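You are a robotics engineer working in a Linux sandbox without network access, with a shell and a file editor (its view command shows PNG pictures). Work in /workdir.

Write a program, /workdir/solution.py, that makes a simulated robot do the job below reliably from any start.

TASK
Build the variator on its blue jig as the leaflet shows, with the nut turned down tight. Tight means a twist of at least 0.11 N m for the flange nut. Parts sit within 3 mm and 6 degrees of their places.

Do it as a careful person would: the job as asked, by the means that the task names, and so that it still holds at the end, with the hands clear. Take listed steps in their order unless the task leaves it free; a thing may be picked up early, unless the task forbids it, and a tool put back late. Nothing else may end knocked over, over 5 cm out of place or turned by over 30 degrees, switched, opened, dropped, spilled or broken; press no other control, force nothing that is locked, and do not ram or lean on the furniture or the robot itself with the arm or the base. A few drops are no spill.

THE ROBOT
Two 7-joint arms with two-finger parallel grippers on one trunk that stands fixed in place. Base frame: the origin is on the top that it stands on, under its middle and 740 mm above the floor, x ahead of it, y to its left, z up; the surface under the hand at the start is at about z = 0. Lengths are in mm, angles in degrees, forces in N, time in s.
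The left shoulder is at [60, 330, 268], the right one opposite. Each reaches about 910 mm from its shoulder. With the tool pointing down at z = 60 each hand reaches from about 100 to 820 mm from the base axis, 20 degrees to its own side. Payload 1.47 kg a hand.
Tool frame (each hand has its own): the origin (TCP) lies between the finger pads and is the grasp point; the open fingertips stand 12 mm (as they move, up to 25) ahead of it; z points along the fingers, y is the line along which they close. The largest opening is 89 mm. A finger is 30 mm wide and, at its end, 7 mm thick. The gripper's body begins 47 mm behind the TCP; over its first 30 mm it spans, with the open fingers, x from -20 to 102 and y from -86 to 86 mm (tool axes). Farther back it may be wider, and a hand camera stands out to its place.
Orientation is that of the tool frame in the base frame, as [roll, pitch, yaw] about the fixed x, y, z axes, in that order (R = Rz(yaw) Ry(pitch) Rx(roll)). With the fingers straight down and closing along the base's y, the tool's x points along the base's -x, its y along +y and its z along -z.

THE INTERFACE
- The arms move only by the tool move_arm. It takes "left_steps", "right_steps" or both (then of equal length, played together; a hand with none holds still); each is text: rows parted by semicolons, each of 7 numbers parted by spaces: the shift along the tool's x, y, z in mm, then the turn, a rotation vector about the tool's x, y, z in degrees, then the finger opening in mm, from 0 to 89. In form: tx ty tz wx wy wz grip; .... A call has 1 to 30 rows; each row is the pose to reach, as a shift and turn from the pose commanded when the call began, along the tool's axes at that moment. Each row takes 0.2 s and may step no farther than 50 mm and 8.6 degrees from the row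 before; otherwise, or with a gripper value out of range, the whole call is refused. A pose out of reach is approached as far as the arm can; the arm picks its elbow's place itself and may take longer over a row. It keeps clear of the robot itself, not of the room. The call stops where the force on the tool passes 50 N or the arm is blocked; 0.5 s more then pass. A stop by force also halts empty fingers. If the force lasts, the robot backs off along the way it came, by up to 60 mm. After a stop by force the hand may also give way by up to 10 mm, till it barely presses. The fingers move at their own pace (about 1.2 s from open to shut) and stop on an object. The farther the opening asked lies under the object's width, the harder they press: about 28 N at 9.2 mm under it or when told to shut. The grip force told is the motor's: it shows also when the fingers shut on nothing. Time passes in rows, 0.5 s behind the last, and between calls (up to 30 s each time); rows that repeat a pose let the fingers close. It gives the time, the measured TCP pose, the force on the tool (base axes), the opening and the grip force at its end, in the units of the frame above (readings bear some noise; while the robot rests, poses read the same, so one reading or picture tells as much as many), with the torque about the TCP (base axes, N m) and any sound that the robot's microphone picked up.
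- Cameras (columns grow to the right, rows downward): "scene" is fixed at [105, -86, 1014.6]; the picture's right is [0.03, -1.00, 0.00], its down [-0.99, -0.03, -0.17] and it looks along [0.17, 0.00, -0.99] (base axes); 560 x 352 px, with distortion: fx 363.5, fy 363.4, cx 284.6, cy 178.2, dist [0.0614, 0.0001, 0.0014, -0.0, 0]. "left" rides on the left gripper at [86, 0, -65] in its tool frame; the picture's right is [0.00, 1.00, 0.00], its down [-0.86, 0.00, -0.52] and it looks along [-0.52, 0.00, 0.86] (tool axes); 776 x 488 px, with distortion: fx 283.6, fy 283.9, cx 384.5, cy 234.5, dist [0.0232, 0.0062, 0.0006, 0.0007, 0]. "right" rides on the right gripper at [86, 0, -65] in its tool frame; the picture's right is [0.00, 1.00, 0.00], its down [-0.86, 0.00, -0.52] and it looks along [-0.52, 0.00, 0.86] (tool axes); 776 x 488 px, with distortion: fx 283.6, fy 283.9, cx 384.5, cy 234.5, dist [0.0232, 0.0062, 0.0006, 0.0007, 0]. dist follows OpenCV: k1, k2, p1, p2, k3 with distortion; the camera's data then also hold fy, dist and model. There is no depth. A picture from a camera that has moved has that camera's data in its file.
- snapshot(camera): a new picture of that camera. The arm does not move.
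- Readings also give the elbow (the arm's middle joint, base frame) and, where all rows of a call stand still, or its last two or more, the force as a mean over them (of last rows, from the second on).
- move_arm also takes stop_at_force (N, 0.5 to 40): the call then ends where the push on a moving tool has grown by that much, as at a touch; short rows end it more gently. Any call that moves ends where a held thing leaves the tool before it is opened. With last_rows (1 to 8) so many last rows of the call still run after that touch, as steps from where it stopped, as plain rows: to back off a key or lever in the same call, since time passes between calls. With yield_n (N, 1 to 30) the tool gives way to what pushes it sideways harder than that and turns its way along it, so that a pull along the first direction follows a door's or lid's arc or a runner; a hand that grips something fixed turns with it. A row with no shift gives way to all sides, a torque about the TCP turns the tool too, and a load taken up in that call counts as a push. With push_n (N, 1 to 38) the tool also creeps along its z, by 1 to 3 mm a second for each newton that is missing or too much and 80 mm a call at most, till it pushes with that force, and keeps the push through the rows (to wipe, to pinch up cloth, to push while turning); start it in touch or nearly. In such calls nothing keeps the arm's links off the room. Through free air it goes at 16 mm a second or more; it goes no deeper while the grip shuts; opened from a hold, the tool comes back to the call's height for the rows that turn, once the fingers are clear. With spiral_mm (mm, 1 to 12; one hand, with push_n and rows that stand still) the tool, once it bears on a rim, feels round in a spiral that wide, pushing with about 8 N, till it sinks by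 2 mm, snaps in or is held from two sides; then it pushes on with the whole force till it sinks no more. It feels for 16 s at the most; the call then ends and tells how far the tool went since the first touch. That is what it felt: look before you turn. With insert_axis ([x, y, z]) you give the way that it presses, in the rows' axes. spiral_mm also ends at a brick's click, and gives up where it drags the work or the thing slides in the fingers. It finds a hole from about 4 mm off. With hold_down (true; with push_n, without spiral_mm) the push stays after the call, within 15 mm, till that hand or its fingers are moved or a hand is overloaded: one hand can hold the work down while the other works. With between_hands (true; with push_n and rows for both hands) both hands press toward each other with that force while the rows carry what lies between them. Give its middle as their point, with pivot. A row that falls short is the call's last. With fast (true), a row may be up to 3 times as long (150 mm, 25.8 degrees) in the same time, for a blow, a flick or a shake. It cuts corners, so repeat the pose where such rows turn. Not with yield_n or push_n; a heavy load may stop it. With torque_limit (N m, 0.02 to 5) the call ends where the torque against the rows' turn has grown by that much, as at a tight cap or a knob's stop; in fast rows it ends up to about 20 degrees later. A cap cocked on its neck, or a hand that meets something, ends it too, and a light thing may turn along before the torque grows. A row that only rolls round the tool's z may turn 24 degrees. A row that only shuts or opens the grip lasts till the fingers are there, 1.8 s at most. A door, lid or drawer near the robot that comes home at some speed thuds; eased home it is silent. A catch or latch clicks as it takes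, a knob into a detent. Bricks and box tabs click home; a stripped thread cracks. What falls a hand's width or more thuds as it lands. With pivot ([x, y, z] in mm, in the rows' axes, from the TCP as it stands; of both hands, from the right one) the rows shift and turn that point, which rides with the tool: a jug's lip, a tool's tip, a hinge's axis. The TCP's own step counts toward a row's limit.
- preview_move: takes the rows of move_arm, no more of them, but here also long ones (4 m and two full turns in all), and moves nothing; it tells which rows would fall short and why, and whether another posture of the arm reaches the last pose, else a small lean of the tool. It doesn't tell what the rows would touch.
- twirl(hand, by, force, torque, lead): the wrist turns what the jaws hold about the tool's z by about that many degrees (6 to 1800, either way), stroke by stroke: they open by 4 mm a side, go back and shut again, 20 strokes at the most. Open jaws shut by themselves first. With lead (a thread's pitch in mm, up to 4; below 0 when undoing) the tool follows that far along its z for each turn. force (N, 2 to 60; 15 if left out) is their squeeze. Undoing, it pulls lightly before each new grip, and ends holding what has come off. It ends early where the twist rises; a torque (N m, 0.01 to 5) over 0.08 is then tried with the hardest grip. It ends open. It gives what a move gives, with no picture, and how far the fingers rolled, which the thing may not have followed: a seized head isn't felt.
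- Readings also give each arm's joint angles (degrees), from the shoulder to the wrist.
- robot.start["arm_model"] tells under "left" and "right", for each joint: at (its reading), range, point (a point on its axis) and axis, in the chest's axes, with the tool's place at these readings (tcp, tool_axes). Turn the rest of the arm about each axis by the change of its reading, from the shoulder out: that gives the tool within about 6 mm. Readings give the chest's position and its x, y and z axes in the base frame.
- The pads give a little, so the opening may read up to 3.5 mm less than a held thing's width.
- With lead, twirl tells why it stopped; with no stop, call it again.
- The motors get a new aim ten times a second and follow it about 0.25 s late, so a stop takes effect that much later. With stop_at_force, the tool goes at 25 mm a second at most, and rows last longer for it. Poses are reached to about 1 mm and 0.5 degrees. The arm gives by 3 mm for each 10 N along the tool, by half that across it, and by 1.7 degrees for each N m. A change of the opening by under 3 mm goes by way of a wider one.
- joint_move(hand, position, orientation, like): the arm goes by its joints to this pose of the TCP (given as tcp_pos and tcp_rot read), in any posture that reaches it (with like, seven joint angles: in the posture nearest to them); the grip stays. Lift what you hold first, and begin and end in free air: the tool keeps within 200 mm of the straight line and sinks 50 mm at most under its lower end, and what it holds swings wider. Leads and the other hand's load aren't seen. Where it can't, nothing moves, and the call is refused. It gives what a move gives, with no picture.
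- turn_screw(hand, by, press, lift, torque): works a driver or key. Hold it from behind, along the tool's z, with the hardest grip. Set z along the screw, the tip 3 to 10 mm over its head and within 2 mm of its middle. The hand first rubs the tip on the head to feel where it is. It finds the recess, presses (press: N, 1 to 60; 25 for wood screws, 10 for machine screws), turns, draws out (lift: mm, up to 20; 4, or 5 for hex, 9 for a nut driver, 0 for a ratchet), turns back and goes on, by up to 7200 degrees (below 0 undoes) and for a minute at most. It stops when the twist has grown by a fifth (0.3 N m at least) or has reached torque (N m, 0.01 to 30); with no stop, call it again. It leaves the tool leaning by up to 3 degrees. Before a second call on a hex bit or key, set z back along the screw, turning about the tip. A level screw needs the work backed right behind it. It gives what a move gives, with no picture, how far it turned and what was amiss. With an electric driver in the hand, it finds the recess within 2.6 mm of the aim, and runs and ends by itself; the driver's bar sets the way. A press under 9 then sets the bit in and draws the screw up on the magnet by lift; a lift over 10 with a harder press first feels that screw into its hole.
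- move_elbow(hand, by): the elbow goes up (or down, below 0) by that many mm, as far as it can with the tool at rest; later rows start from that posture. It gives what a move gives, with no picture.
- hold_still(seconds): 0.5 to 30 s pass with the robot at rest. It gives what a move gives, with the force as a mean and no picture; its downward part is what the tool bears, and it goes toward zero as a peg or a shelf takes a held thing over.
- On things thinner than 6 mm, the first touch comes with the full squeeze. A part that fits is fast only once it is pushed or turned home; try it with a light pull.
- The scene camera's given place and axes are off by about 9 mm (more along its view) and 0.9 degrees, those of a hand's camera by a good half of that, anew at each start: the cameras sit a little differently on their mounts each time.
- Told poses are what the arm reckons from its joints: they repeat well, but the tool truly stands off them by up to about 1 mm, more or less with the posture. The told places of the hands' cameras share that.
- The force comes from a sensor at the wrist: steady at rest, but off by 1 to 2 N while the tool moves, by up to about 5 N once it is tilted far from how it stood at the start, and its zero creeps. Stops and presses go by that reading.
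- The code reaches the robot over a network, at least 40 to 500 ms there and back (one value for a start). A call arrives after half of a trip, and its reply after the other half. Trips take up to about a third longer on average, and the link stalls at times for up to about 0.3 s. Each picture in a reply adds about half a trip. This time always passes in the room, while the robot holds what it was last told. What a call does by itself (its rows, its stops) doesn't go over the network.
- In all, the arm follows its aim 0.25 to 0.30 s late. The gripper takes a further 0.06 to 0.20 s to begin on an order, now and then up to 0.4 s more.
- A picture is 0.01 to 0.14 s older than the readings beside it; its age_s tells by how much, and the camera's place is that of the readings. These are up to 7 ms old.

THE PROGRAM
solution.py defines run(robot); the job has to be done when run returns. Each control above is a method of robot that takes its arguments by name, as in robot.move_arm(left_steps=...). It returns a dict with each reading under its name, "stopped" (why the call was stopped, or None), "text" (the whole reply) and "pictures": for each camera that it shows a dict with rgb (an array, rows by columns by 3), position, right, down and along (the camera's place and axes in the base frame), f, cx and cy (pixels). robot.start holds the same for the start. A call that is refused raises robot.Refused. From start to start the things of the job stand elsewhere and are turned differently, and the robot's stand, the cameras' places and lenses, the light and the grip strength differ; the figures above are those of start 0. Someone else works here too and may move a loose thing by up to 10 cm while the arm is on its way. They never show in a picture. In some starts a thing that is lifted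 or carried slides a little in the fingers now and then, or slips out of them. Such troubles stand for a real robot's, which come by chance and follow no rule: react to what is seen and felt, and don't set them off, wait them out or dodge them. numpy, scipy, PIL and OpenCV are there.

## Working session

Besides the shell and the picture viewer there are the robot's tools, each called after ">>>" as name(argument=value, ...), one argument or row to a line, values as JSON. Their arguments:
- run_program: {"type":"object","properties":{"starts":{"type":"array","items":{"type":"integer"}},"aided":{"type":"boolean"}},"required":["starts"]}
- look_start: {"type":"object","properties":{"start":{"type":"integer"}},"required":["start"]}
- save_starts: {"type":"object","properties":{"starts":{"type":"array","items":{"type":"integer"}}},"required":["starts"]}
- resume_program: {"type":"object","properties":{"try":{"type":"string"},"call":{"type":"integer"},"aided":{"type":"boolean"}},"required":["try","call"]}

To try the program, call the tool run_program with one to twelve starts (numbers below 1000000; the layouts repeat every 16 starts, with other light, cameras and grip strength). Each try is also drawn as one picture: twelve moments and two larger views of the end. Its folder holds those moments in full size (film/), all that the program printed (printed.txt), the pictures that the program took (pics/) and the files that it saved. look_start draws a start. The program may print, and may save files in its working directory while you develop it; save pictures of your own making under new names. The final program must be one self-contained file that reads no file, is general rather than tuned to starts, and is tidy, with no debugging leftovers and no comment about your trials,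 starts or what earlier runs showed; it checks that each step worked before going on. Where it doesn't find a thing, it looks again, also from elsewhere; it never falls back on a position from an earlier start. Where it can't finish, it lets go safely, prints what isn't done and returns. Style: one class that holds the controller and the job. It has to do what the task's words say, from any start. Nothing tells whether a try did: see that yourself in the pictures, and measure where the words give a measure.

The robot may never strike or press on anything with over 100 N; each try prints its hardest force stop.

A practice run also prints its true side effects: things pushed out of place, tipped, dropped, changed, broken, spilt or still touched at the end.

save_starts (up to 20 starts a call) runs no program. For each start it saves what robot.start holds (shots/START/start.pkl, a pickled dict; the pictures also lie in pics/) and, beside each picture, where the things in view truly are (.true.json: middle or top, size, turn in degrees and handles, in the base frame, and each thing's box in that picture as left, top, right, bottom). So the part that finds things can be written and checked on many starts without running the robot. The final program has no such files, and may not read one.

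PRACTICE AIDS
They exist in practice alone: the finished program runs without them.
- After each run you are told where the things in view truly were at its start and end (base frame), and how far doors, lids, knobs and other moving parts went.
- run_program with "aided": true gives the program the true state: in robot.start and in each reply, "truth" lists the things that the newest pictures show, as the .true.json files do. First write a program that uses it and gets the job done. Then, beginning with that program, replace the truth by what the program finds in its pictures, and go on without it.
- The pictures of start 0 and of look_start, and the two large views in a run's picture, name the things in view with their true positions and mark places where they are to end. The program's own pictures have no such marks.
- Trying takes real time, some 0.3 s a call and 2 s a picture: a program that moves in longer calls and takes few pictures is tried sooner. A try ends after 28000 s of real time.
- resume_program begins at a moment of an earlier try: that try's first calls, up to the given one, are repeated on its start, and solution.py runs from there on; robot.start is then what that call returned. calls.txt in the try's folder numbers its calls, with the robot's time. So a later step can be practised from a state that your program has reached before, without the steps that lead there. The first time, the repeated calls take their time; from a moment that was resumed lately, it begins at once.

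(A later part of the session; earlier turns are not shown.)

```bash
cd /workdir/dev; cat p7_builder.py | sed -n 1,430p
```

```text
# ---------------------------------------------------------------- the controller and the job

PARKING = {"left": (np.array([330.0, 400, 330]), downward(180)), "right": (np.array([400.0, -340, 380]), downward(180))}
LOOKOUTS = {"right": ((330, -390, 90), (430, -220, 180), (330, -150, 90), (170, -170, -10)),  # x, y, heading
            "left": ((330, 220, -90), (430, 100, 180), (330, 20, -90), (170, 120, 10))}
SEARCH_ORDER = ("pulley", "ramp", "washer", "spacer", "roller", "bush", "nut", "guide")
CAMERA = np.array([86.0, 0, -65])
SELF_MARGIN = 30  # the robot keeps its hands this far from its own columns


class Builder:
    def __init__(self, robot):
        self.robot, self.reading = robot, robot.start
        self.arms = {hand: make_arm(robot.start, hand) for hand in HANDS}
        self.aim = {hand: self.tool(hand) for hand in HANDS}
        self.opening = {hand: 89.0 for hand in HANDS}
        self.mounts = {}
        self.parked, self.trail = set(), {hand: [] for hand in HANDS}
        self.room = Record(wall=-490.0, jamb=120.0, left=220.0, leaflet=(485.0, -1000.0, 1000.0), battens=[])
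        self.loose, self.fitted, self.held = [], [], None
        self.failed, self.phantoms, self.jams, self.spots = [], [], [], []
        self.leeway = 0  # by how much the margins are narrowed for a part that is otherwise out of reach
        self.rest = {hand: solve(arm, PARKING[hand], seed_postures(arm, PARKING[hand])[:1])[0][0]
                     for hand, arm in self.arms.items()}

    # ------------------------------------------------------------ readings

    def tool(self, hand):
        axes = Rotation.from_euler("xyz", self.reading[hand + "_tcp_rot"], degrees=True).as_matrix()
        return np.array(self.reading[hand + "_tcp_pos"], float), axes

    def joints(self, hand):
        return np.array(self.reading[hand + "_joint angles"], float)

    def width(self, hand):
        return self.reading[hand + "_grip_width"]

    def read(self, reply):
        """Takes in the reply to a move and gives why it stopped. An arm that has met the room keeps farther off."""
        self.reading, stopped = reply, reply["stopped"] or ""
        self.room.wall += 5 * ("something outside" in stopped)
        return stopped

    def look(self, hand):
        picture = self.robot.snapshot(camera=hand)["pictures"][hand]
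        view = make_view(picture, hand, self.tool(hand), self.width(hand))
        view.camera = remounted(view, self.mounts.get(hand, np.zeros(6)))
        return view

    def known(self, but=None):
        return [thing for thing in self.fitted + self.room.battens + self.loose if thing is not but]

    def last_fitted(self, kind):
        return [thing for thing in self.fitted if thing.kind == kind][-1]

    # ------------------------------------------------------------ clearance

    def carry_height(self):
        return max([CARRY_HEIGHT] + [part.top + 15 for part in self.loose if is_fallen(part)])

    def hovering(self, tool, ahead=0.0, grip=None):
        """The tool lifted to the carrying height, and moved ahead so that the camera looks down on what it left."""
        low = fingertips(tool, 17)[:, 2].min()
        if grip:
            low = min(low, underside(grip.kind, compose(tool, grip.hold)))
        return aloof((tool[0] + UP * (self.carry_height() - low) - unit(at_height(tool[1][:, 0], 0)) * ahead, tool[1]))

    def room_gap(self, spheres):
        """How far spheres stay from the wall, the leaflet, the window's jamb and sill, and the camera post."""
        points = spheres[..., :3]
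        x, y, z = np.moveaxis(points, -1, 0)
        front, right, left = self.room.leaflet
        leaflet = np.maximum.reduce([(front - x) * 0.866 + z * 0.5, right - y, y - left, z - 270])
        jamb, out = x - self.room.jamb, y - self.room.wall - 44
        gaps = [y - self.room.wall - np.clip(z - 60, 0, 6), leaflet - 3,
                rounded_gap(np.stack([abs(jamb) - 33, out, 205 - z], -1)),
                rounded_gap(np.stack([jamb, out, abs(z - 238) - 33], -1)),
                block_gap(points, block((0, 0), 115, 55)), block_gap(points, block((-30, 0), 1200, 25))]
        return (np.minimum.reduce(gaps) - spheres[..., 3]).min(-1) + self.leeway

    def things_gap(self, spheres, but=None):
        """How far spheres stay from the other things; round a part that lies on the work, its true shape counts."""
        points, gaps, things = spheres[..., :3], [], self.known(but)
        if is_fallen(but):
            gaps, things = [but.ground.query(points)[0] - 0.5, points[..., 2] + 1], things[len(self.fitted):]
        gaps += [block_gap(points, body) for thing in things for body in blocks_of(thing.kind, thing.pose)]
        return (np.min(gaps, 0) - spheres[..., 3]).min(-1)

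    def arm_gap(self, hand, postures, opening, floor, posture):
        """For each posture, how far the arm stays from the room, the table's things, a floor and the other arm."""
        arm, other = self.arms[hand], HANDS[hand == "right"]
        tcp, axes, _, _ = forward(arm, postures)
        own = hand_spheres(opening)
        if self.held and self.held.hand == hand:
            outline = place_points(self.held.hold, np.vstack([SHAPES[self.held.kind].edges[::8, :3], np.zeros(3)]))
            own = np.vstack([own, np.c_[outline, np.zeros(len(outline))]])
        own = np.dstack([own[:, :3] @ axes.transpose(0, 2, 1) + tcp[:, None], np.tile(own[:, 3], (len(tcp), 1))])
        links = link_spheres(arm, postures)
        spheres = np.hstack([links, own])
        low = (links[..., 2] - links[..., 3] - np.where(links[..., 1] > self.room.left, CARRY_HEIGHT, 5)).min(1)
        if (links[..., 2] - links[..., 3]).min() < CARRY_HEIGHT and self.fitted:
            low = np.minimum(low, self.things_gap(links) - 5)
        tcp, axes, _, _ = forward(self.arms[other], posture[None])
        idle = np.vstack([link_spheres(self.arms[other], posture[None])[0], placed_spheres((tcp[0], axes[0]), 89)])
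        large, idle = spheres[:, spheres[0, :, 3] > 10], idle[idle[:, 3] > 10]
        between = length(large[:, :, None, :3] - idle[:, :3]) - large[:, :, None, 3] - idle[:, 3]
        columns = [block_gap(spheres[:, 5:, :3], block(a.points[0], 320, 50)) - spheres[:, 5:, 3]
                   for a in self.arms.values()]
        return np.minimum.reduce([self.room_gap(spheres), between.min((1, 2)) - 22, np.min(columns, (0, 2)), low,
                                  (spheres[..., 2] - spheres[..., 3]).min(1) - floor])

    def postures(self, hand, poses, opening):
        """The postures for the first pose from which the others are in clear reach: (cost, posture), best first."""
        arm = self.arms[hand]
        starts, valid = solve(arm, poses[0], seed_postures(arm, poses[0]))
        starts = starts[valid][np.unique(np.round(starts[valid] / 5), axis=0, return_index=True)[1]]
        costs, postures = 0.15 * abs(starts[:, 2]), starts
        for pose in poses:
            if len(starts):
                reached, valid = solve(arm, pose, postures)
                gaps = self.arm_gap(hand, reached, opening, -100, self.rest[HANDS[hand == "right"]])
                valid &= (gaps > 0) & (abs(reached - postures).max(1) < 60)
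                slack = np.minimum(reached - arm.limits[0], arm.limits[1] - reached)
                costs = costs + (np.maximum(0, 25 - gaps) + 0.3 * np.maximum(0, 25 - slack).sum(1)) / len(poses)
                starts, postures, costs = starts[valid], reached[valid], costs[valid]
        costs = costs + 0.04 * abs(starts[:, 6]) + 0.03 * abs(starts[:, 4])
        return sorted(zip(costs, starts), key=first)

    def route(self, hand, goal):
        """Postures that lead clear of everything to the goal; none if there is no way."""
        now, arm, loaded = self.joints(hand), self.arms[hand], self.held is not None and self.held.hand == hand

        def gap(postures):
            other = self.joints(HANDS[hand == "right"])
            return self.arm_gap(hand, postures, self.width(hand), self.carry_height() - 10, other)

        def is_free(a, b):
            return gap(np.linspace(a, b, 5 + int(abs(a - b).max() / 6))).min() >= least

        def pieces(a, b):
            """Short pieces keep a leaning tool on its way, and a load so slow that it is not thrown if it slips."""
            tcp, axes, _, _ = forward(arm, np.linspace(a, b, 5))
            lean = np.degrees(np.arccos(np.clip(-axes[:, 2, 2], -1, 1))).max()
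            carried = length(np.diff(tcp, axis=0)).sum() * loaded
            return list(np.linspace(a, b, 2 + int(max(abs(a - b)[6] * lean / 1800, carried / 60)))[1:])

        def extended(ways, stop):
            return next(([way + [stop]] for way in ways[:1] + ways[1:][-3:] if is_free(way[-1], stop)), [])

        least = min(0, gap(np.array([now, goal])).min() - 2)
        if is_free(now, goal):
            return pieces(now, goal)
        random = np.random.default_rng(0)
        scatter = random.normal(size=(300, 7)) * random.random((300, 1)) * [30, 25, 40, 25, 15, 15, 10]
        stops = np.vstack([now + random.random((300, 7)) * (goal - now) + scatter, *self.trail[hand][-12:]])
        stops = np.clip(stops, arm.limits[0] + 3, arm.limits[1] - 3)
        costs = length(stops - now) + length(stops - goal) + loaded * forward(arm, stops)[0][:, 2] / 2
        outward, inward = [[now]], [[goal]]
        for _, stop in sorted(itertools.compress(zip(costs, stops), gap(stops) >= least), key=first):
            out, back = extended(outward, stop), extended(inward, stop)
            if out and back:
                return [piece for a, b in itertools.pairwise(out[0] + back[0][-2::-1]) for piece in pieces(a, b)]
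            outward, inward = outward + out, inward + back
        return []

    # ------------------------------------------------------------ motion

    def swing(self, hand, posture, pose=None):
        """Moves the joints to a posture, and the tool to its exact pose if one is given; tells whether they got there."""
        if self.has_lost():
            return False
        pose = pose or [values[0] for values in forward(self.arms[hand], posture[None])[:2]]
        try:
            self.read(self.robot.joint_move(
                hand=hand, position=pose[0].tolist(), like=posture.tolist(),
                orientation=Rotation.from_matrix(pose[1]).as_euler("xyz", degrees=True).tolist()))
        except self.robot.Refused:
            self.note("REFUSED", hand, posture, pose[0])  # DEV
            return False
        self.note("JM" if self.reading["stopped"] else "jm", hand, posture, self.joints(hand), self.reading["stopped"])  # DEV
        self.parked.discard(hand)
        self.trail[hand].append(self.joints(hand))
        arrived = length(self.tool(hand)[0] - pose[0]) < 3
        self.aim[hand] = tuple(pose) if arrived else self.tool(hand)
        return arrived

    def travel(self, hand, pose, onward=()):
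        """Goes through free air to a pose, in a posture that also reaches the onward poses."""
        now = self.joints(hand)
        options = self.postures(hand, [pose, *onward], self.opening[hand])
        for _, goal in sorted(options, key=lambda option: option[0] + 0.03 * abs(option[1] - now).sum())[:5]:
            stops = self.route(hand, goal)
            if stops and all(self.swing(hand, stop) for stop in stops[:-1]) and self.swing(hand, goal, pose):
                return True
            if self.has_lost():
                return False
            if "blocked" in (self.reading["stopped"] or ""):
                self.swing(hand, self.joints(hand) + 0.3 * (now - self.joints(hand)))
        self.note("no way", hand, pose[0], len(options))  # DEV
        return False

    def move(self, hand, pose=None, opening=None, step=30, **options):
        """Moves the tool in a straight line and tells whether it got there."""
        start, pose = self.aim[hand], pose or self.aim[hand]
        self.opening[hand] = float(np.clip(self.opening[hand] if opening is None else opening, 0, 89))
        shift, axes = compose(invert(start), pose)
        change = np.r_[shift, turn_vector(axes)]
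        count = int(np.clip(np.ceil(max(length(shift) / step, length(change[3:]) / 8)), 1, 30))
        rows = [" ".join(f"{value:.3f}" for value in [*change * (k + 1) / count, self.opening[hand]]) for k in range(count)]
        stopped = self.read(self.robot.move_arm(**{hand + "_steps": "; ".join(rows)}, **options))
        tool = self.tool(hand)
        if stopped and "stop_at_force" in options:
            way = pose[0] - start[0]
            share = np.clip((tool[0] - start[0]) @ way / (way @ way + 1e-9), 0, 1)
            pose = start[0] + share * way, start[1] @ turn(share * change[3:])
        self.aim[hand] = tool if "push_n" in options or length(tool[0] - pose[0]) > 3 else pose
        self.note("mv", hand, pose[0], tool[0] - pose[0], np.array(self.reading[hand + "_wrist_force"]), self.width(hand), stopped)  # DEV
        return not stopped and length(tool[0] - pose[0]) < 3

    def lift(self, hand):
        """Raises the hand to the carrying height, gently and straight up at first."""
        high = self.hovering(self.aim[hand], 0, self.held)
        rise = high[0][2] - self.aim[hand][0][2]
        if rise > 30:
            self.move(hand, raised(aloof(self.aim[hand]), 20), step=8)
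        self.move(hand, raised(high, max(0, -rise)), step=20)

    def park(self, hand):
        if hand not in self.parked and self.travel(hand, PARKING[hand]):
            self.parked.add(hand)
            self.rest[hand] = self.joints(hand)
        return hand in self.parked

    # ------------------------------------------------------------ looking about

    def take_over(self, hand):
        """Parks the other hand and opens this one's fingers, so that its camera has a free view."""
        self.park(HANDS[hand == "right"])
        if self.opening[hand] < 70:
            self.move(hand, opening=70)

    def look_about(self, hand):
        self.take_over(hand)
        views = []
        for x, y, heading in LOOKOUTS[hand]:
            axes = downward(heading, -15)
            if self.travel(hand, (np.array([x, y, 300]) - axes @ CAMERA, axes)):
                views.append(self.look(hand))
        return views

    def calibrate(self, hand, views):
        """Finds the jig and, from three more pictures of it, how the hand's camera sits."""
        for plate in blue_plates(views):
            own = [view for view in views if view.hand == hand]
            reach = bearing(plate[0] - self.arms[hand].points[0])
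            for angle in (60, 180, 300):
                if self.travel(hand, (at_height(plate[0], 135), downward(reach + angle))):
                    views.append(self.look(hand))
                    own.append(views[-1])
            found = fit_mount(own, plate)
            if found:
                self.mounts[hand] = found[0]
                self.fitted = [Record(kind="jig", pose=found[1])]
                for view in own:
                    view.camera = remounted(view, found[0])
                return
        raise RuntimeError("the jig is not found")

    def survey(self):
        if not self.park("left"):
            self.park("right")
        views = []
        for hand in HANDS:
            views += self.look_about(hand)
            self.calibrate(hand, views)
        self.room = read_room(views, self.room, self.fitted[0].pose[0])
        self.take_stock(views)
        missing = sorted(set(STEPS) - {part.kind for part in self.loose})
        if [kind for kind in missing if self.spot(kind, views, only_certain=False)]:  # rollers may lie on these
            self.loose = [part for part in self.loose if part.kind != "roller"]
            self.loose += find_parts(views, self.room, "roller", STEPS.count("roller"), self.known())

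    def take_stock(self, views, wanted=None):
        """Lists the parts still to be fitted, a wanted kind first so that it is not taken for another."""
        self.loose, needed = [], STEPS[len(self.fitted) - 1:]
        for kind in sorted((kind for kind in SEARCH_ORDER if kind in needed), key=lambda kind: kind != wanted):
            self.loose += find_parts(views, self.room, kind, needed.count(kind), self.known())
        return any(part.kind == wanted for part in self.loose)

    def look_down_at(self, spot):
        """Two pictures of a spot, from above and from the side."""
        views = []
        for hand in sorted(HANDS, key=lambda hand: hand in self.parked):
            reach = bearing(spot - self.arms[hand].points[0])
            self.take_over(hand)
            for angle, back, lean in ((180, 20, -15), (90, 90, -15), (270, 90, -15), (180, 120, 0), (0, 90, -15),
                                      (215, 210, 15), (145, 210, 15), (180, 240, 20), (45, 210, 15), (315, 210, 15)):
                axes = downward(reach + angle, lean)
                eye = at_height(spot, 240) - spin(reach + angle)[:, 0] * back
                if len(views) < 2 and self.travel(hand, (eye - axes @ CAMERA, axes)):
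                    views.append(self.look(hand))
            if len(views) == 2:
                break
        return views

    def spot(self, kind, views, area=None, only_certain=True, rivals=()):
        """Notes the likeliest part of a kind that the views show besides the known ones; tells whether there is one."""
        missed = [part for part in self.phantoms if part.kind == kind]
        known = self.known() + [a for a, b in itertools.combinations(missed, 2) if apart(a.pose[0], b.pose[0]) < 15]
        parts = [part for tumbled in (False, True) if views
                 for part in find_parts(views, self.room, kind, 1, known, area, tumbled)]
        self.note("SEEK", kind, len(views), *[x for p in parts for x in (middle(kind, p.pose), p.pose[1][:, 2], p.merit)])  # DEV
        parts = [part for part in parts + list(rivals) if is_certain(part, self.room) or not only_certain]
        self.loose += sorted(parts, key=lambda part: part.merit + 0.05 * (tilt_of(kind, part.pose[1]) < 20))[-1:]
        return bool(parts)

    def search_work(self, kind, views):
        """The part of this kind that may lie on the jig or on the work, unless that has led to nothing there before."""
        jig = self.fitted[0].pose[0]
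        parts = find_fallen(best_views(views, at_height(jig, 40), 4), kind, self.fitted)
        self.note("FALLEN", kind, *[x for p in parts for x in (middle(kind, p.pose), p.pose[1][:, 2], p.merit, toned_share(p.views, kind, p.pose[1], middle(kind, p.pose)[None]))], show=(parts[0].views[0], [(kind, parts[0].pose)], ()) if parts else None)  # DEV
        return [part for part in parts if part.merit > LEAST_MERIT[SHAPES[kind].tone]
                and sum(is_fallen(old) and apart(old.pose[0], part.pose[0]) < 20 for old in self.phantoms) < 4]

    def may_sit(self, kind):
        """Whether a part of this kind can have fallen into its seat."""
        return kind == STEPS[len(self.fitted) - 1] and kind != "nut"

    def is_askew(self, part):
        """Whether a part that lies on the work is off all of its free seats."""
        if not self.may_sit(part.kind):
            return True
        base, places = self.free_seats(part.kind)
        off = min(length(middle(part.kind, part.pose) - middle(part.kind, compose(base.pose, place))) for place in places)
        return off > 3 or tilt_of(part.kind, part.pose[1]) > (20 if part.kind == "roller" else 10)

    def seek(self, kind, near=None, views=()):
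        """Looks for a part that is not where it was: round a spot, on the work, all over the table and in its corners."""
        views, room = list(views), self.room
        if near is not None:
            distance = apart(map_points(0), near)
            if self.spot(kind, views, distance < 120):
                return True
            views += self.look_down_at(near)
            if self.spot(kind, views, distance < 200):
                return True
        above = self.look_down_at(self.fitted[0].pose[0])
        fallen = self.search_work(kind, views + above) if above else []
        if fallen and is_certain(fallen[0], room) and self.is_askew(fallen[0]):
            self.loose += fallen
            return True
        if self.may_sit(kind) and any(self.is_seated(kind, view, dropped=True) for view in above):
            return True
        area = room.table if kind == "roller" else room.own
        views += [view for hand in HANDS for view in self.look_about(hand)]
        if self.spot(kind, views, area):
            return True
        front = room.leaflet[0] - 30
        for corner in ((front, room.left - 80), (50, 165), (50, -165), (200, room.wall + 100), (front, room.wall + 100)):
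            views += self.look_down_at(at_height(corner, 0))
        return self.spot(kind, views, area, False, fallen) or (bool(views) and self.take_stock(views, kind))

    # ------------------------------------------------------------ planning

    def plan(self, parts, goals):
        """The best part, hand and grip with which one of the goals for that grip can be reached, or None."""
        options = []
        for part in parts:
            for grip in ways_to_take(part):
                grip.goals = goals(grip)
                if not grip.goals:
                    continue
                spheres = placed_spheres(grip.tool, grip.opening)
                column = min((side_gap(spheres[:, :3], foot) - spheres[:, 3]).min() for foot in FEET[:2])
                gap = min(self.things_gap(spheres, part), self.room_gap(spheres), column - SELF_MARGIN + self.leeway)
                for hand in HANDS:
                    if gap > 0.3 and not any(other == hand and is_alike(tool, grip.tool) for other, tool in self.failed):
                        far = max(0, apart(grip.tool[0], self.arms[hand].points[0]) - 450) / 25
                        cost = grip.cost + 3 * max(0, 8 - gap) + far + 4 * (hand in self.parked)
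                        options.append((cost + grip.goals[0].cost, hand, grip, part))
        best, feasible = None, 0
        for cost, hand, grip, part in sorted(options, key=first):
            if best and (cost > best.cost or feasible > 12):
                break
            taking = self.postures(hand, [self.hovering(grip.tool), grip.tool], grip.opening)
            putting = self.reachable(hand, grip, grip.goals) if taking else []
            if putting:
                feasible += 1
                cost += taking[0][0] + putting[0][0] - grip.goals[0].cost
                if not best or cost < best.cost:
                    best = Record(cost=cost, hand=hand, grip=grip, part=part)
        if best:  # DEV
            self.note("PLAN", best.part.kind, goals.__name__, best.hand, best.cost, best.grip.tool[0], bearing(-best.grip.tool[1][:, 0]), np.degrees(np.arcsin(-best.grip.tool[1][2, 0])))  # DEV
        return best

    def reachable(self, hand, grip, goals, enough=3):
        """The first few goals that the hand reaches with a part in this grip: (cost, goal), best first."""
        found = []
        for goal in goals[:16]:
            if len(found) < enough and (goal.base or self.things_gap(placed_spheres(goal.tool, grip.opening)) > 8):
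                postures = self.postures(hand, [self.hovering(goal.tool, 0, grip), goal.tool], grip.opening)
                found += [(goal.cost + cost, goal) for cost, _ in postures[:1]]
        return sorted(found, key=first)

    def free_seats(self, kind):
        base, places = seats(kind)
        base, taken = self.last_fitted(base), [middle(kind, thing.pose) for thing in self.fitted if thing.kind == kind]
        return base, [place for place in places
                      if all(apart(centre, middle(kind, compose(base.pose, place))) > 12 for centre in taken)]

    def seat_goals(self, grip):
        """The tool poses that bring a part in this grip to a free seat."""
        if not grip.direct:
            return []
        base, places = self.free_seats(grip.kind)
        goals = []
        for place in places:
            seat = compose(base.pose, place)
            tool = compose(raised(seat, RELEASE.get(grip.kind, 0)), invert(grip.hold))
            jams = sum(apart(seat[0], jam) < 12 for jam in self.jams)
            goals.append(Record(tool=tool, base=base, place=place, cost=abs(wrap(bearing(tool[1][:, 0]))) / 60 + 30 * jams))
        return sorted(goals, key=lambda goal: goal.cost)

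    def free_spots(self):
        """Some places on bare wood, in easy reach and well away from everything."""
        points = map_points(0, 10).reshape(-1, 3)
        jig = self.fitted[0].pose[0]
        points = points[(apart(points, jig) > 130) & (apart(points, jig) < 260) & (points[:, 0] > 200)]
        bodies = [body for thing in self.known() for body in blocks_of(thing.kind, thing.pose)]
        room = np.min([side_gap(points, body) for body in bodies] + [map_value(self.room.bare, points)], 0)
```

```bash
cd /workdir/dev; cat p7_builder.py | sed -n 430,838p
```

```text
        room = np.min([side_gap(points, body) for body in bodies] + [map_value(self.room.bare, points)], 0)
        worth = np.minimum(room, 70) - apart(points, at_height((320, jig[1] / 2), 0)) / 10
        spots = []
        for point in points[np.argsort(-worth)]:
            if len(spots) < 3 and all(apart(point, spot) > 70 for spot in spots):
                spots.append(point)
        return spots

    def table_goals(self, grip):
        """The tool poses that set a part in this grip on a free spot, the right way up or, for the nut, halfway there."""
        stances = []
        for lean in (0, 10, -15, 20, -25, 30, -30, -45, -60, -70):
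            tool = np.zeros(3), downward(0, lean)
            pose = compose(tool, grip.hold)
            low = min(underside(grip.kind, pose), fingertips(tool, grip.width)[:, 2].min() - 1)
            drop, tilt = underside(grip.kind, pose) - low, tilt_of(grip.kind, pose[1])
            halfway = grip.kind == "nut" and abs(tilt - NUT_ON_SIDE) < 13
            if drop < 7 and (halfway or tilt < {"roller": 22, "nut": 35}.get(grip.kind, 8)):
                stances.append((2 * drop + tilt / 2 + abs(lean) / 10 + (lean / 25) ** 2,
                                at_height(-middle(grip.kind, pose), -low), tool[1]))
        if not stances:
            return []
        cost, offset, axes = min(stances, key=lambda stance: stance[0])
        return [Record(tool=(spot + spin(heading) @ offset, spin(heading) @ axes), base=None, spot=spot, cost=cost + rank + k)
                for k, heading in enumerate((180, 225, 135, 270, 90)) for rank, spot in enumerate(self.spots)]

    # ------------------------------------------------------------ taking and setting down

    def hover(self, hand, tool, grip=None):
        """Goes to where the camera looks down on a pose that the tool is to reach next."""
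        self.park(HANDS[hand == "right"])
        onward = [self.hovering(tool, 0, grip), tool]
        leads = (60, 30, 0) if abs(tool[1][2, 2]) > 0.95 else (0,)
        return any(self.travel(hand, self.hovering(tool, ahead, grip), onward) for ahead in leads)

    def sight(self, views, part, span):
        """Measures a loose part anew and tells whether it is there."""
        kind, others = part.kind, neighbours(self.known(part), part.pose[0])
        if is_fallen(part):
            part.pose = refine(part.views[-2:] + views, kind, part.pose, [1, 1, 1, 5, 5, 5], others)
            self.note("sight", kind, middle(kind, part.pose), score(views[-1:], kind, part.pose, others=others)[0], show=(views[-1], [(kind, part.pose)], others))  # DEV
            return score(views[-1:], kind, part.pose, others=others)[0] > 0.7 * LEAST_MERIT[SHAPES[kind].tone]
        poses = [centred(kind, middle(kind, part.pose), spin(angle) @ part.pose[1]) for angle in (0, -10, 10)]
        merit, pose = search(views, kind, poses, span, others)
        if kind == "roller" or (kind == "guide" and len(views) > 1):
            stances = resting_poses(kind, middle(kind, pose), [underside(kind, pose)], tumbled=True)
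            rival = search(views, kind, stances, 4, others)
            pose = rival[1] if rival[0] > merit + 0.06 else pose
        turns = SHAPES[kind].period > 0 or abs(pose[1][2, 2]) < 0.9
        level = underside(kind, pose) < 2 or side_gap(pose[0], blocks_of("jig", self.fitted[0].pose)[0]) < 0
        rise = 0 if len(views) == 1 else 0.2 if level else 1.5
        pose = refine(views, kind, pose, [1, 1, rise, 0, 0, 3 * turns], others)
        merit = score(views[-1:], kind, pose, others=others)[0] + credit(self.room, kind, pose)
        self.note("sight", kind, middle(kind, pose), bearing(pose[1][:, 0]), merit, show=(views[-1], [(kind, pose)], others))  # DEV
        if not is_plausible(views[-1:], kind, pose, merit + 0.1 * (len(views) > 1)):
            return False
        part.pose = pose
        return True

    def forget(self, part):
        """Drops a part from the list of loose ones. Searches pass over a place where that has happened twice."""
        self.loose = [other for other in self.loose if other is not part]
        self.phantoms.append(part)

    def follow(self, plan):
        """Lets the planned grip follow the part's newly measured pose; tells whether it is still much the same."""
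        old, kind = plan.grip, plan.part.kind
        plan.grip = min((grip for grip in ways_to_take(plan.part) if grip.direct == old.direct), default=None,
                        key=lambda grip: length(turn_vector(grip.tool[1].T @ old.tool[1]))
                        + length(middle(kind, grip.hold) - middle(kind, old.hold)))
        return (plan.grip is not None and is_alike(plan.grip.tool, old.tool)
                and abs(plan.grip.hold[1][:, 2] @ old.hold[1][:, 2]) > 0.9)

    def approach(self, plan):
        """Brings the open fingers round a part, looking twice on the way."""
        hand, part, views = plan.hand, plan.part, []
        self.move(hand, opening=plan.grip.opening)
        if not self.hover(hand, plan.grip.tool):
            self.failed.append((hand, plan.grip.tool))
            return False
        for span in (7, 2):
            view, tool = self.look(hand), plan.grip.tool
            if is_shown(view, part.kind, part.pose, neighbours(self.known(part), part.pose[0])):
                views.append(view)
                if not self.sight(views, part, span):
                    self.lift(hand)
                    self.forget(part)
                    self.seek(part.kind, part.pose[0], [view])
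                    return False
            if not views:
                break
            if not self.follow(plan):
                self.note("REPLAN", part.kind)  # DEV
                self.lift(hand)
                return False
            tool = plan.grip.tool
            clear = blocks_of(part.kind, part.pose)[0].top - fingertips(tool, 17)[:, 2].min()
            way = [self.hovering(tool)] * (span == 7) + [raised(aloof(tool), clear + 28)]
            if not all(self.move(hand, pose, stop_at_force=6) for pose in way):
                break
        else:
            if self.move(hand, aloof(tool), stop_at_force=4) and apart(aloof(tool)[0], tool[0]):
                self.move(hand, tool, step=3, stop_at_force=4)
            if length(self.tool(hand)[0] - tool[0]) < 2.2:
                return True
        self.note("BLOCKED", self.tool(hand)[0] - tool[0])  # DEV
        self.failed.append((hand, tool))
        self.lift(hand)
        return False

    def take(self, plan):
        hand, part = plan.hand, plan.part
        if not self.approach(plan):
            return False
        grip = plan.grip
        if SHAPES[part.kind].height < 7:  # the fingers ride over a flat part unless their tips are on the table
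            self.move(hand, raised(grip.tool, -3.5), step=0.7, stop_at_force=2)
        self.move(hand, opening=grip.width - 12)
        tool = self.tool(hand)
        centre = place_points(invert(tool), middle(part.kind, part.pose)) * [1, 0, 1]
        self.held = Record(kind=part.kind, hand=hand, width=grip.width, opening=grip.opening, direct=grip.direct,
                           origin=grip.tool, hold=centred(part.kind, centre, grip.hold[1]))
        self.loose = [other for other in self.loose if other is not part]
        if self.is_holding():
            self.lift(hand)
            return True
        self.note("MISSED", self.width(hand))  # DEV
        self.failed.append((hand, grip.tool))
        self.phantoms += [part] * (len(self.failed) > 2)
        self.let_go()
        self.seek(part.kind, part.pose[0])
        return False

    def is_holding(self):
        return abs(self.width(self.held.hand) - self.held.width) < 3

    def has_lost(self):
        return self.held is not None and not self.is_holding()

    def let_go(self, by=8):
        hand, width = self.held.hand, self.held.width
        self.held = None
        self.move(hand, opening=max(width, self.width(hand)) + by)
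        self.lift(hand)

    def recover(self):
        """Finds the part that has left the fingers."""
        kind, near = self.held.kind, self.tool(self.held.hand)[0]
        self.note("LOST", kind, near, self.width(self.held.hand))  # DEV
        self.let_go()
        self.phantoms = []
        self.seek(kind, near)

    def carry(self, goals):
        """Brings the held part over the best of the goals for its grip; gives that goal, or None."""
        hand = self.held.hand
        for _, goal in self.reachable(hand, self.held, goals(self.held), 6):
            if not self.is_holding():
                return None
            if self.hover(hand, goal.tool, self.held):
                return goal if self.is_holding() else None
        return None

    def set_down(self):
        """Sets the held part on a free spot of the table, or else where it was taken."""
        held = self.held
        self.spots = self.free_spots()
        while True:
            goal = self.carry(self.table_goals)
            tool = goal.tool if goal else held.origin
            self.failed += [] if goal else [(held.hand, tool)]
            if not goal and self.is_holding() and not self.hover(held.hand, tool, held):
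                tool = at_height(self.aim[held.hand][0], tool[0][2]), self.aim[held.hand][1]
            way = (self.hovering(tool, 0, held), 6), (raised(tool, 12), 6), (raised(tool, -2), 3)
            all(self.is_holding() and self.move(held.hand, pose, stop_at_force=force) for pose, force in way)
            if not goal or not self.is_holding() or length(self.tool(held.hand)[0] - tool[0]) < 6:
                break
            self.spots = [spot for spot in self.spots if spot is not goal.spot]
            self.lift(held.hand)
        if not self.is_holding():
            return self.recover()
        pose = compose(self.tool(held.hand), held.hold)
        self.let_go()
        if tilt_of(held.kind, pose[1]) < 40:
            self.loose.append(Record(kind=held.kind, pose=at_rest(held.kind, pose) if goal else pose))
        else:
            self.seek(held.kind, pose[0])

    def shift(self, parts):
        """Moves one of the parts to a free spot; tells whether there was a way to try."""
        if not parts:
            return False
        self.spots = self.free_spots()
        plan = self.plan(parts, self.table_goals)
        if plan and self.take(plan):
            self.set_down()
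        return plan is not None

    def salvage(self, part):
        """Takes a fallen part off the work and sets it on the table. If that fails it may have moved, and is sought anew."""
        self.shift([part])
        if any(other is part for other in self.loose):
            self.forget(part)
            self.seek(part.kind, part.pose[0])

    # ------------------------------------------------------------ fitting

    def measure_hold(self, view):
        """Finds how the held part now sits between the fingers."""
        held, axes = self.held, view.tool[1]
        centre, pose = place_points(view.tool, middle(held.kind, held.hold)), compose(view.tool, held.hold)
        across = unit(np.cross(axes[:, 1], centre - view.camera[0]))
        steps = np.array([(a, b) for a in np.arange(-6, 6.1, 0.4) for b in (-0.8, -0.4, 0, 0.4, 0.8)])
        shifts = steps @ [across, axes[:, 1]]
        shift = shifts[np.argmax(score([view], held.kind, pose, shifts) - 0.01 * abs(steps[:, 0]))]
        slid = length(shift) > 1.5
        pose = refine([view], held.kind, (pose[0] + shift, pose[1]), [1.5, 0.4, 1.5 if slid else 0.3, 0, 3 * slid, 1],
                      frame=axes, reaches=(2, 1.5))
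        merit = score([view], held.kind, pose)[0]
        self.note("hold", middle(held.kind, compose(invert(view.tool), pose)) - middle(held.kind, held.hold), turn_vector(axes.T @ pose[1] @ held.hold[1].T), merit, show=(view, [(held.kind, pose)], ()))  # DEV
        held.hold = compose(invert(view.tool), pose)
        return merit > 0.3

    def measure_fitted(self, view, part, span=15):
        """Measures a fitted part anew: it has play on the shaft and may have turned by up to span."""
        kind, others = part.kind, [(thing.kind, thing.pose) for thing in self.fitted if thing is not part]
        if self.held:
            others.append((self.held.kind, compose(view.tool, self.held.hold)))
        _, (place, _) = search([view], kind, [part.pose], 2.5, others)
        pose = max(((place, spin(angle) @ part.pose[1]) for angle in np.arange(-span, span + 0.1, 0.75)),
                   key=lambda pose: score([view], kind, pose, others=others)[0])
        before = part.pose  # DEV
        part.pose = refine([view], kind, pose, [1, 1, 0.5, 0, 0, min(1, span / 5)], others, (2, 1.5))
        self.note("base", part.kind, part.pose[0], part.pose[0] - before[0], bearing(part.pose[1][:, 0]), score([view], part.kind, part.pose, others=others)[0], show=(view, [(part.kind, part.pose)], others))  # DEV

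    def measure_guide_seats(self, view, locked):
        """Measures the ramp plate and the pulley. A guide locks the two, and the plate's turn shows more clearly."""
        ramp, pulley = self.last_fitted("ramp"), self.last_fitted("pulley")
        self.measure_fitted(view, ramp)
        offset = wrap(bearing(ramp.pose[1][:, 0]) - bearing(pulley.pose[1][:, 0]), 120)
        pulley.pose = pulley.pose[0], spin(offset) @ pulley.pose[1]
        self.measure_fitted(view, pulley, 1.5 if locked else 9)

    def line_up(self, goal):
        """Measures the held part and its seat in one picture; gives the tool's poses on the way in, if it is held well."""
        held, view = self.held, self.look(self.held.hand)
        if not self.measure_hold(view):
            return []
        hold = held.hold
        if held.kind == "nut" and (apart(middle("nut", hold), UP) > 2 or abs(hold[1][2, 2]) < np.cos(np.radians(3))):
            return []
        if held.kind == "roller":
            hold = ROLLER_HOLD[0] + LEFT * middle("roller", hold)[1], ROLLER_HOLD[1]
        if held.kind == "guide":
            self.measure_guide_seats(view, locked=self.fitted[-1].kind == "guide")
        else:
            self.measure_fitted(view, goal.base)
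        seat = compose(goal.base.pose, goal.place)
        stages = [raised(seat, RELEASE.get(held.kind, 0))]
        if held.kind == "guide":
            ramp = self.last_fitted("ramp")
            notch = min((compose(ramp.pose, place)[0] for place in seats("guide")[1]), key=lambda p: apart(p, seat[0]))
            self.note("notch", (notch - seat[0]) @ seat[1])  # DEV
            aside = seat[1][:, 1] * ((notch - seat[0]) @ seat[1][:, 1])
            rib, notch = (0, 1) if length(aside) > 1 else (0.5, 0.5)
            stages = [(seat[0] + rib * aside + 11 * UP, seat[1]), (seat[0] + notch * aside, seat[1])]
        return [compose(stage, invert(hold)) for stage in stages]

    def press_in(self, tool, firmly):
        """Lowers the held part to a pose, feeling for the way if it lands on an edge; tells whether it got there."""
        hand, kind = self.held.hand, self.held.kind
        on_shaft, allowed = kind not in ("roller", "guide"), 1.5 if kind in ("roller", "nut") else 2.5
        for x, y in [(0, 0)] + ([] if on_shaft else [(0, 0.6), (0, -0.6), (-0.7, 0), (0.7, 0), (0, 1.2), (0, -1.2)]):
            aim = tool[0] + tool[1] @ [x, y, 0], tool[1]
            self.move(hand, (at_height(aim[0], self.aim[hand][0][2] + 3 * bool(x or y)), aim[1]))
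            if not self.is_holding():
                return False
            self.move(hand, raised(aim, -3 * firmly), stop_at_force=8 if on_shaft else 5)
            short = self.tool(hand)[0][2] - tool[0][2]
            self.note("short", kind, x, y, short)  # DEV
            if short < allowed or not self.is_holding():
                break
        if on_shaft and short >= allowed and self.is_holding():
            self.move(hand, push_n=8, spiral_mm=3, insert_axis=(tool[1].T @ -UP).tolist())
            short = self.tool(hand)[0][2] - tool[0][2]
            self.note("SPIRAL", kind, short)  # DEV
        return short < allowed and self.is_holding()

    def tighten(self, hand):
        """Turns the nut down until the twist reaches the asked torque twice running; tells whether it is down and tight."""
        turned, firm = 0, 0
        while firm < 2 and turned < 3 * NUT_TURN:
            stopped = self.read(self.robot.twirl(hand=hand, by=1800, lead=1.25, torque=0.22))
            self.aim[hand] = self.tool(hand)
            self.note("twirl", self.tool(hand)[0], self.reading["fingers rolled"], self.reading["stopped"])  # DEV
            turned += max(100, abs(self.reading["fingers rolled"]))
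            firm = firm + 1 if "torque" in stopped else 0
        return firm == 2 and turned > 0.8 * NUT_TURN

    def is_seated(self, kind, view, dropped=False):
        """Notes a part as fitted if the picture shows it on one of its free seats; a dropped one has to show clearly."""
        base, places = self.free_seats(kind)
        if kind == "guide":
            self.measure_guide_seats(view, locked=True)
        elif base.kind == "pulley":
            self.measure_fitted(view, base)
        others, places = [(thing.kind, thing.pose) for thing in self.fitted], [compose(base.pose, place) for place in places]
        poses = [centred(kind, middle(kind, seat), spin(angle) @ seat[1]) for seat in places[:6] for angle in (0, -5, 5)]
        merit, pose = search([view], kind, poses, 1 if kind == "guide" else 2, others)
        off = min(apart(middle(kind, pose), middle(kind, seat)) for seat in places)
        self.note("seated", kind, middle(kind, pose), off, bearing(pose[1][:, 0]), merit, show=(view, [(kind, pose)], others))  # DEV
        least, reach = {"roller": (0.55, 5), "guide": (0.3, 3.5)}.get(kind, (0.45, 3))
        if dropped:
            least, reach = min(least + 0.15, 0.6), reach / 2
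        if merit > least and off < reach and has_tone(view, kind, pose, merit):
            self.fitted.append(Record(kind=kind, pose=pose))
            return True
        return False

    def release(self):
        """Lets go of a part on its seat, the nut once it is tight, and looks whether it sits there."""
        hand, kind = self.held.hand, self.held.kind
        firm = kind != "nut" or self.tighten(hand)
        self.let_go(3 if kind == "roller" else 6)
        if not firm:
            raise RuntimeError("the nut does not turn down tight")
        self.move(hand, self.hovering(self.aim[hand], 50 * (kind != "roller")), opening=70)
        if not self.is_seated(kind, self.look(hand)):
            self.note("NOT SEATED", kind)  # DEV
            jig = self.fitted[0].pose[0]
            views = self.look_down_at(jig)
            if not any(self.is_seated(kind, view) for view in views):
                self.seek(kind, jig, views)

    def insert(self):
        """Brings the held part to a seat; where it will not go in, it is set down to be taken anew."""
        for _ in range(3):
            goal = self.carry(self.seat_goals)
            stages = goal and self.line_up(goal)
            if not stages:
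                break
            if all(self.press_in(tool, tool is stages[-1] and self.held.kind != "roller") for tool in stages):
                return self.release()
            self.note("JAM", self.held.kind)  # DEV
            self.jams.append(compose(goal.base.pose, goal.place)[0])
            self.lift(self.held.hand)
        self.set_down() if self.is_holding() else self.recover()

    # ------------------------------------------------------------ the job

    def in_the_way(self, kind):
        """The loose parts that lie where the pulley will be, or on a part of this kind."""
        jig, wanted = self.fitted[0].pose[0], [part for part in self.loose if part.kind == kind]
        early = STEPS.index(kind) <= STEPS.index("pulley")
        return [part for part in self.loose if part.kind != kind and (
            (early and part.kind != "pulley" and apart(middle(part.kind, part.pose), jig) < 62 + SHAPES[part.kind].radius)
            or any(side_gap(middle(part.kind, part.pose), blocks_of(kind, other.pose)[0]) < 2 for other in wanted))]

    def beside(self, parts):
        """The other loose parts that lie near these."""
        return [other for other in self.loose if other.kind != parts[0].kind
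                and any(apart(other.pose[0], part.pose[0]) < 45 + SHAPES[other.kind].radius for part in parts)]

    def fit(self, kind):
        """Fits one part of a kind, clearing the way for it or turning it first where that is needed."""
        self.failed, self.phantoms, self.jams, self.leeway, count = [], [], [], 0, len(self.fitted)
        for _ in range(20):
            if len(self.fitted) > count:
                return
            if len(self.jams) > 8:
                break
            parts, fallen = [part for part in self.loose if part.kind == kind], list(filter(is_fallen, self.loose))
            if fallen:
                self.salvage(fallen[0])
            elif not parts:
                if not self.seek(kind):
                    if not self.phantoms:
                        raise RuntimeError(f"no {kind} is found")
                    self.failed, self.phantoms = [], []
            elif not self.shift(self.in_the_way(kind)):
                plan = self.plan(parts, self.seat_goals)
                if plan:
                    if self.take(plan):
                        self.insert()
                elif not (self.shift(parts) or self.shift(self.beside(parts))):
                    self.note("OUT OF REACH", kind)  # DEV
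                    for part in parts if self.leeway else ():
                        self.forget(part)
                    self.leeway = 3
        raise RuntimeError(f"the {kind} does not get to its place")

    def build(self):
        try:
            self.survey()
            for kind in STEPS[len(self.fitted) - 1:]:
                self.checkpoint()  # DEV
                self.fit(kind)
            self.checkpoint()  # DEV
            print("The variator is built and its nut is tight.")
        except (RuntimeError, self.robot.Refused) as error:
            print(f"Stopped: {error}. Not done: {', '.join(STEPS[len(self.fitted[1:]):])}.")
            if self.held:
                self.set_down()
        for hand in HANDS:
            self.park(hand)


def run(robot):
    Builder(robot).build()
```

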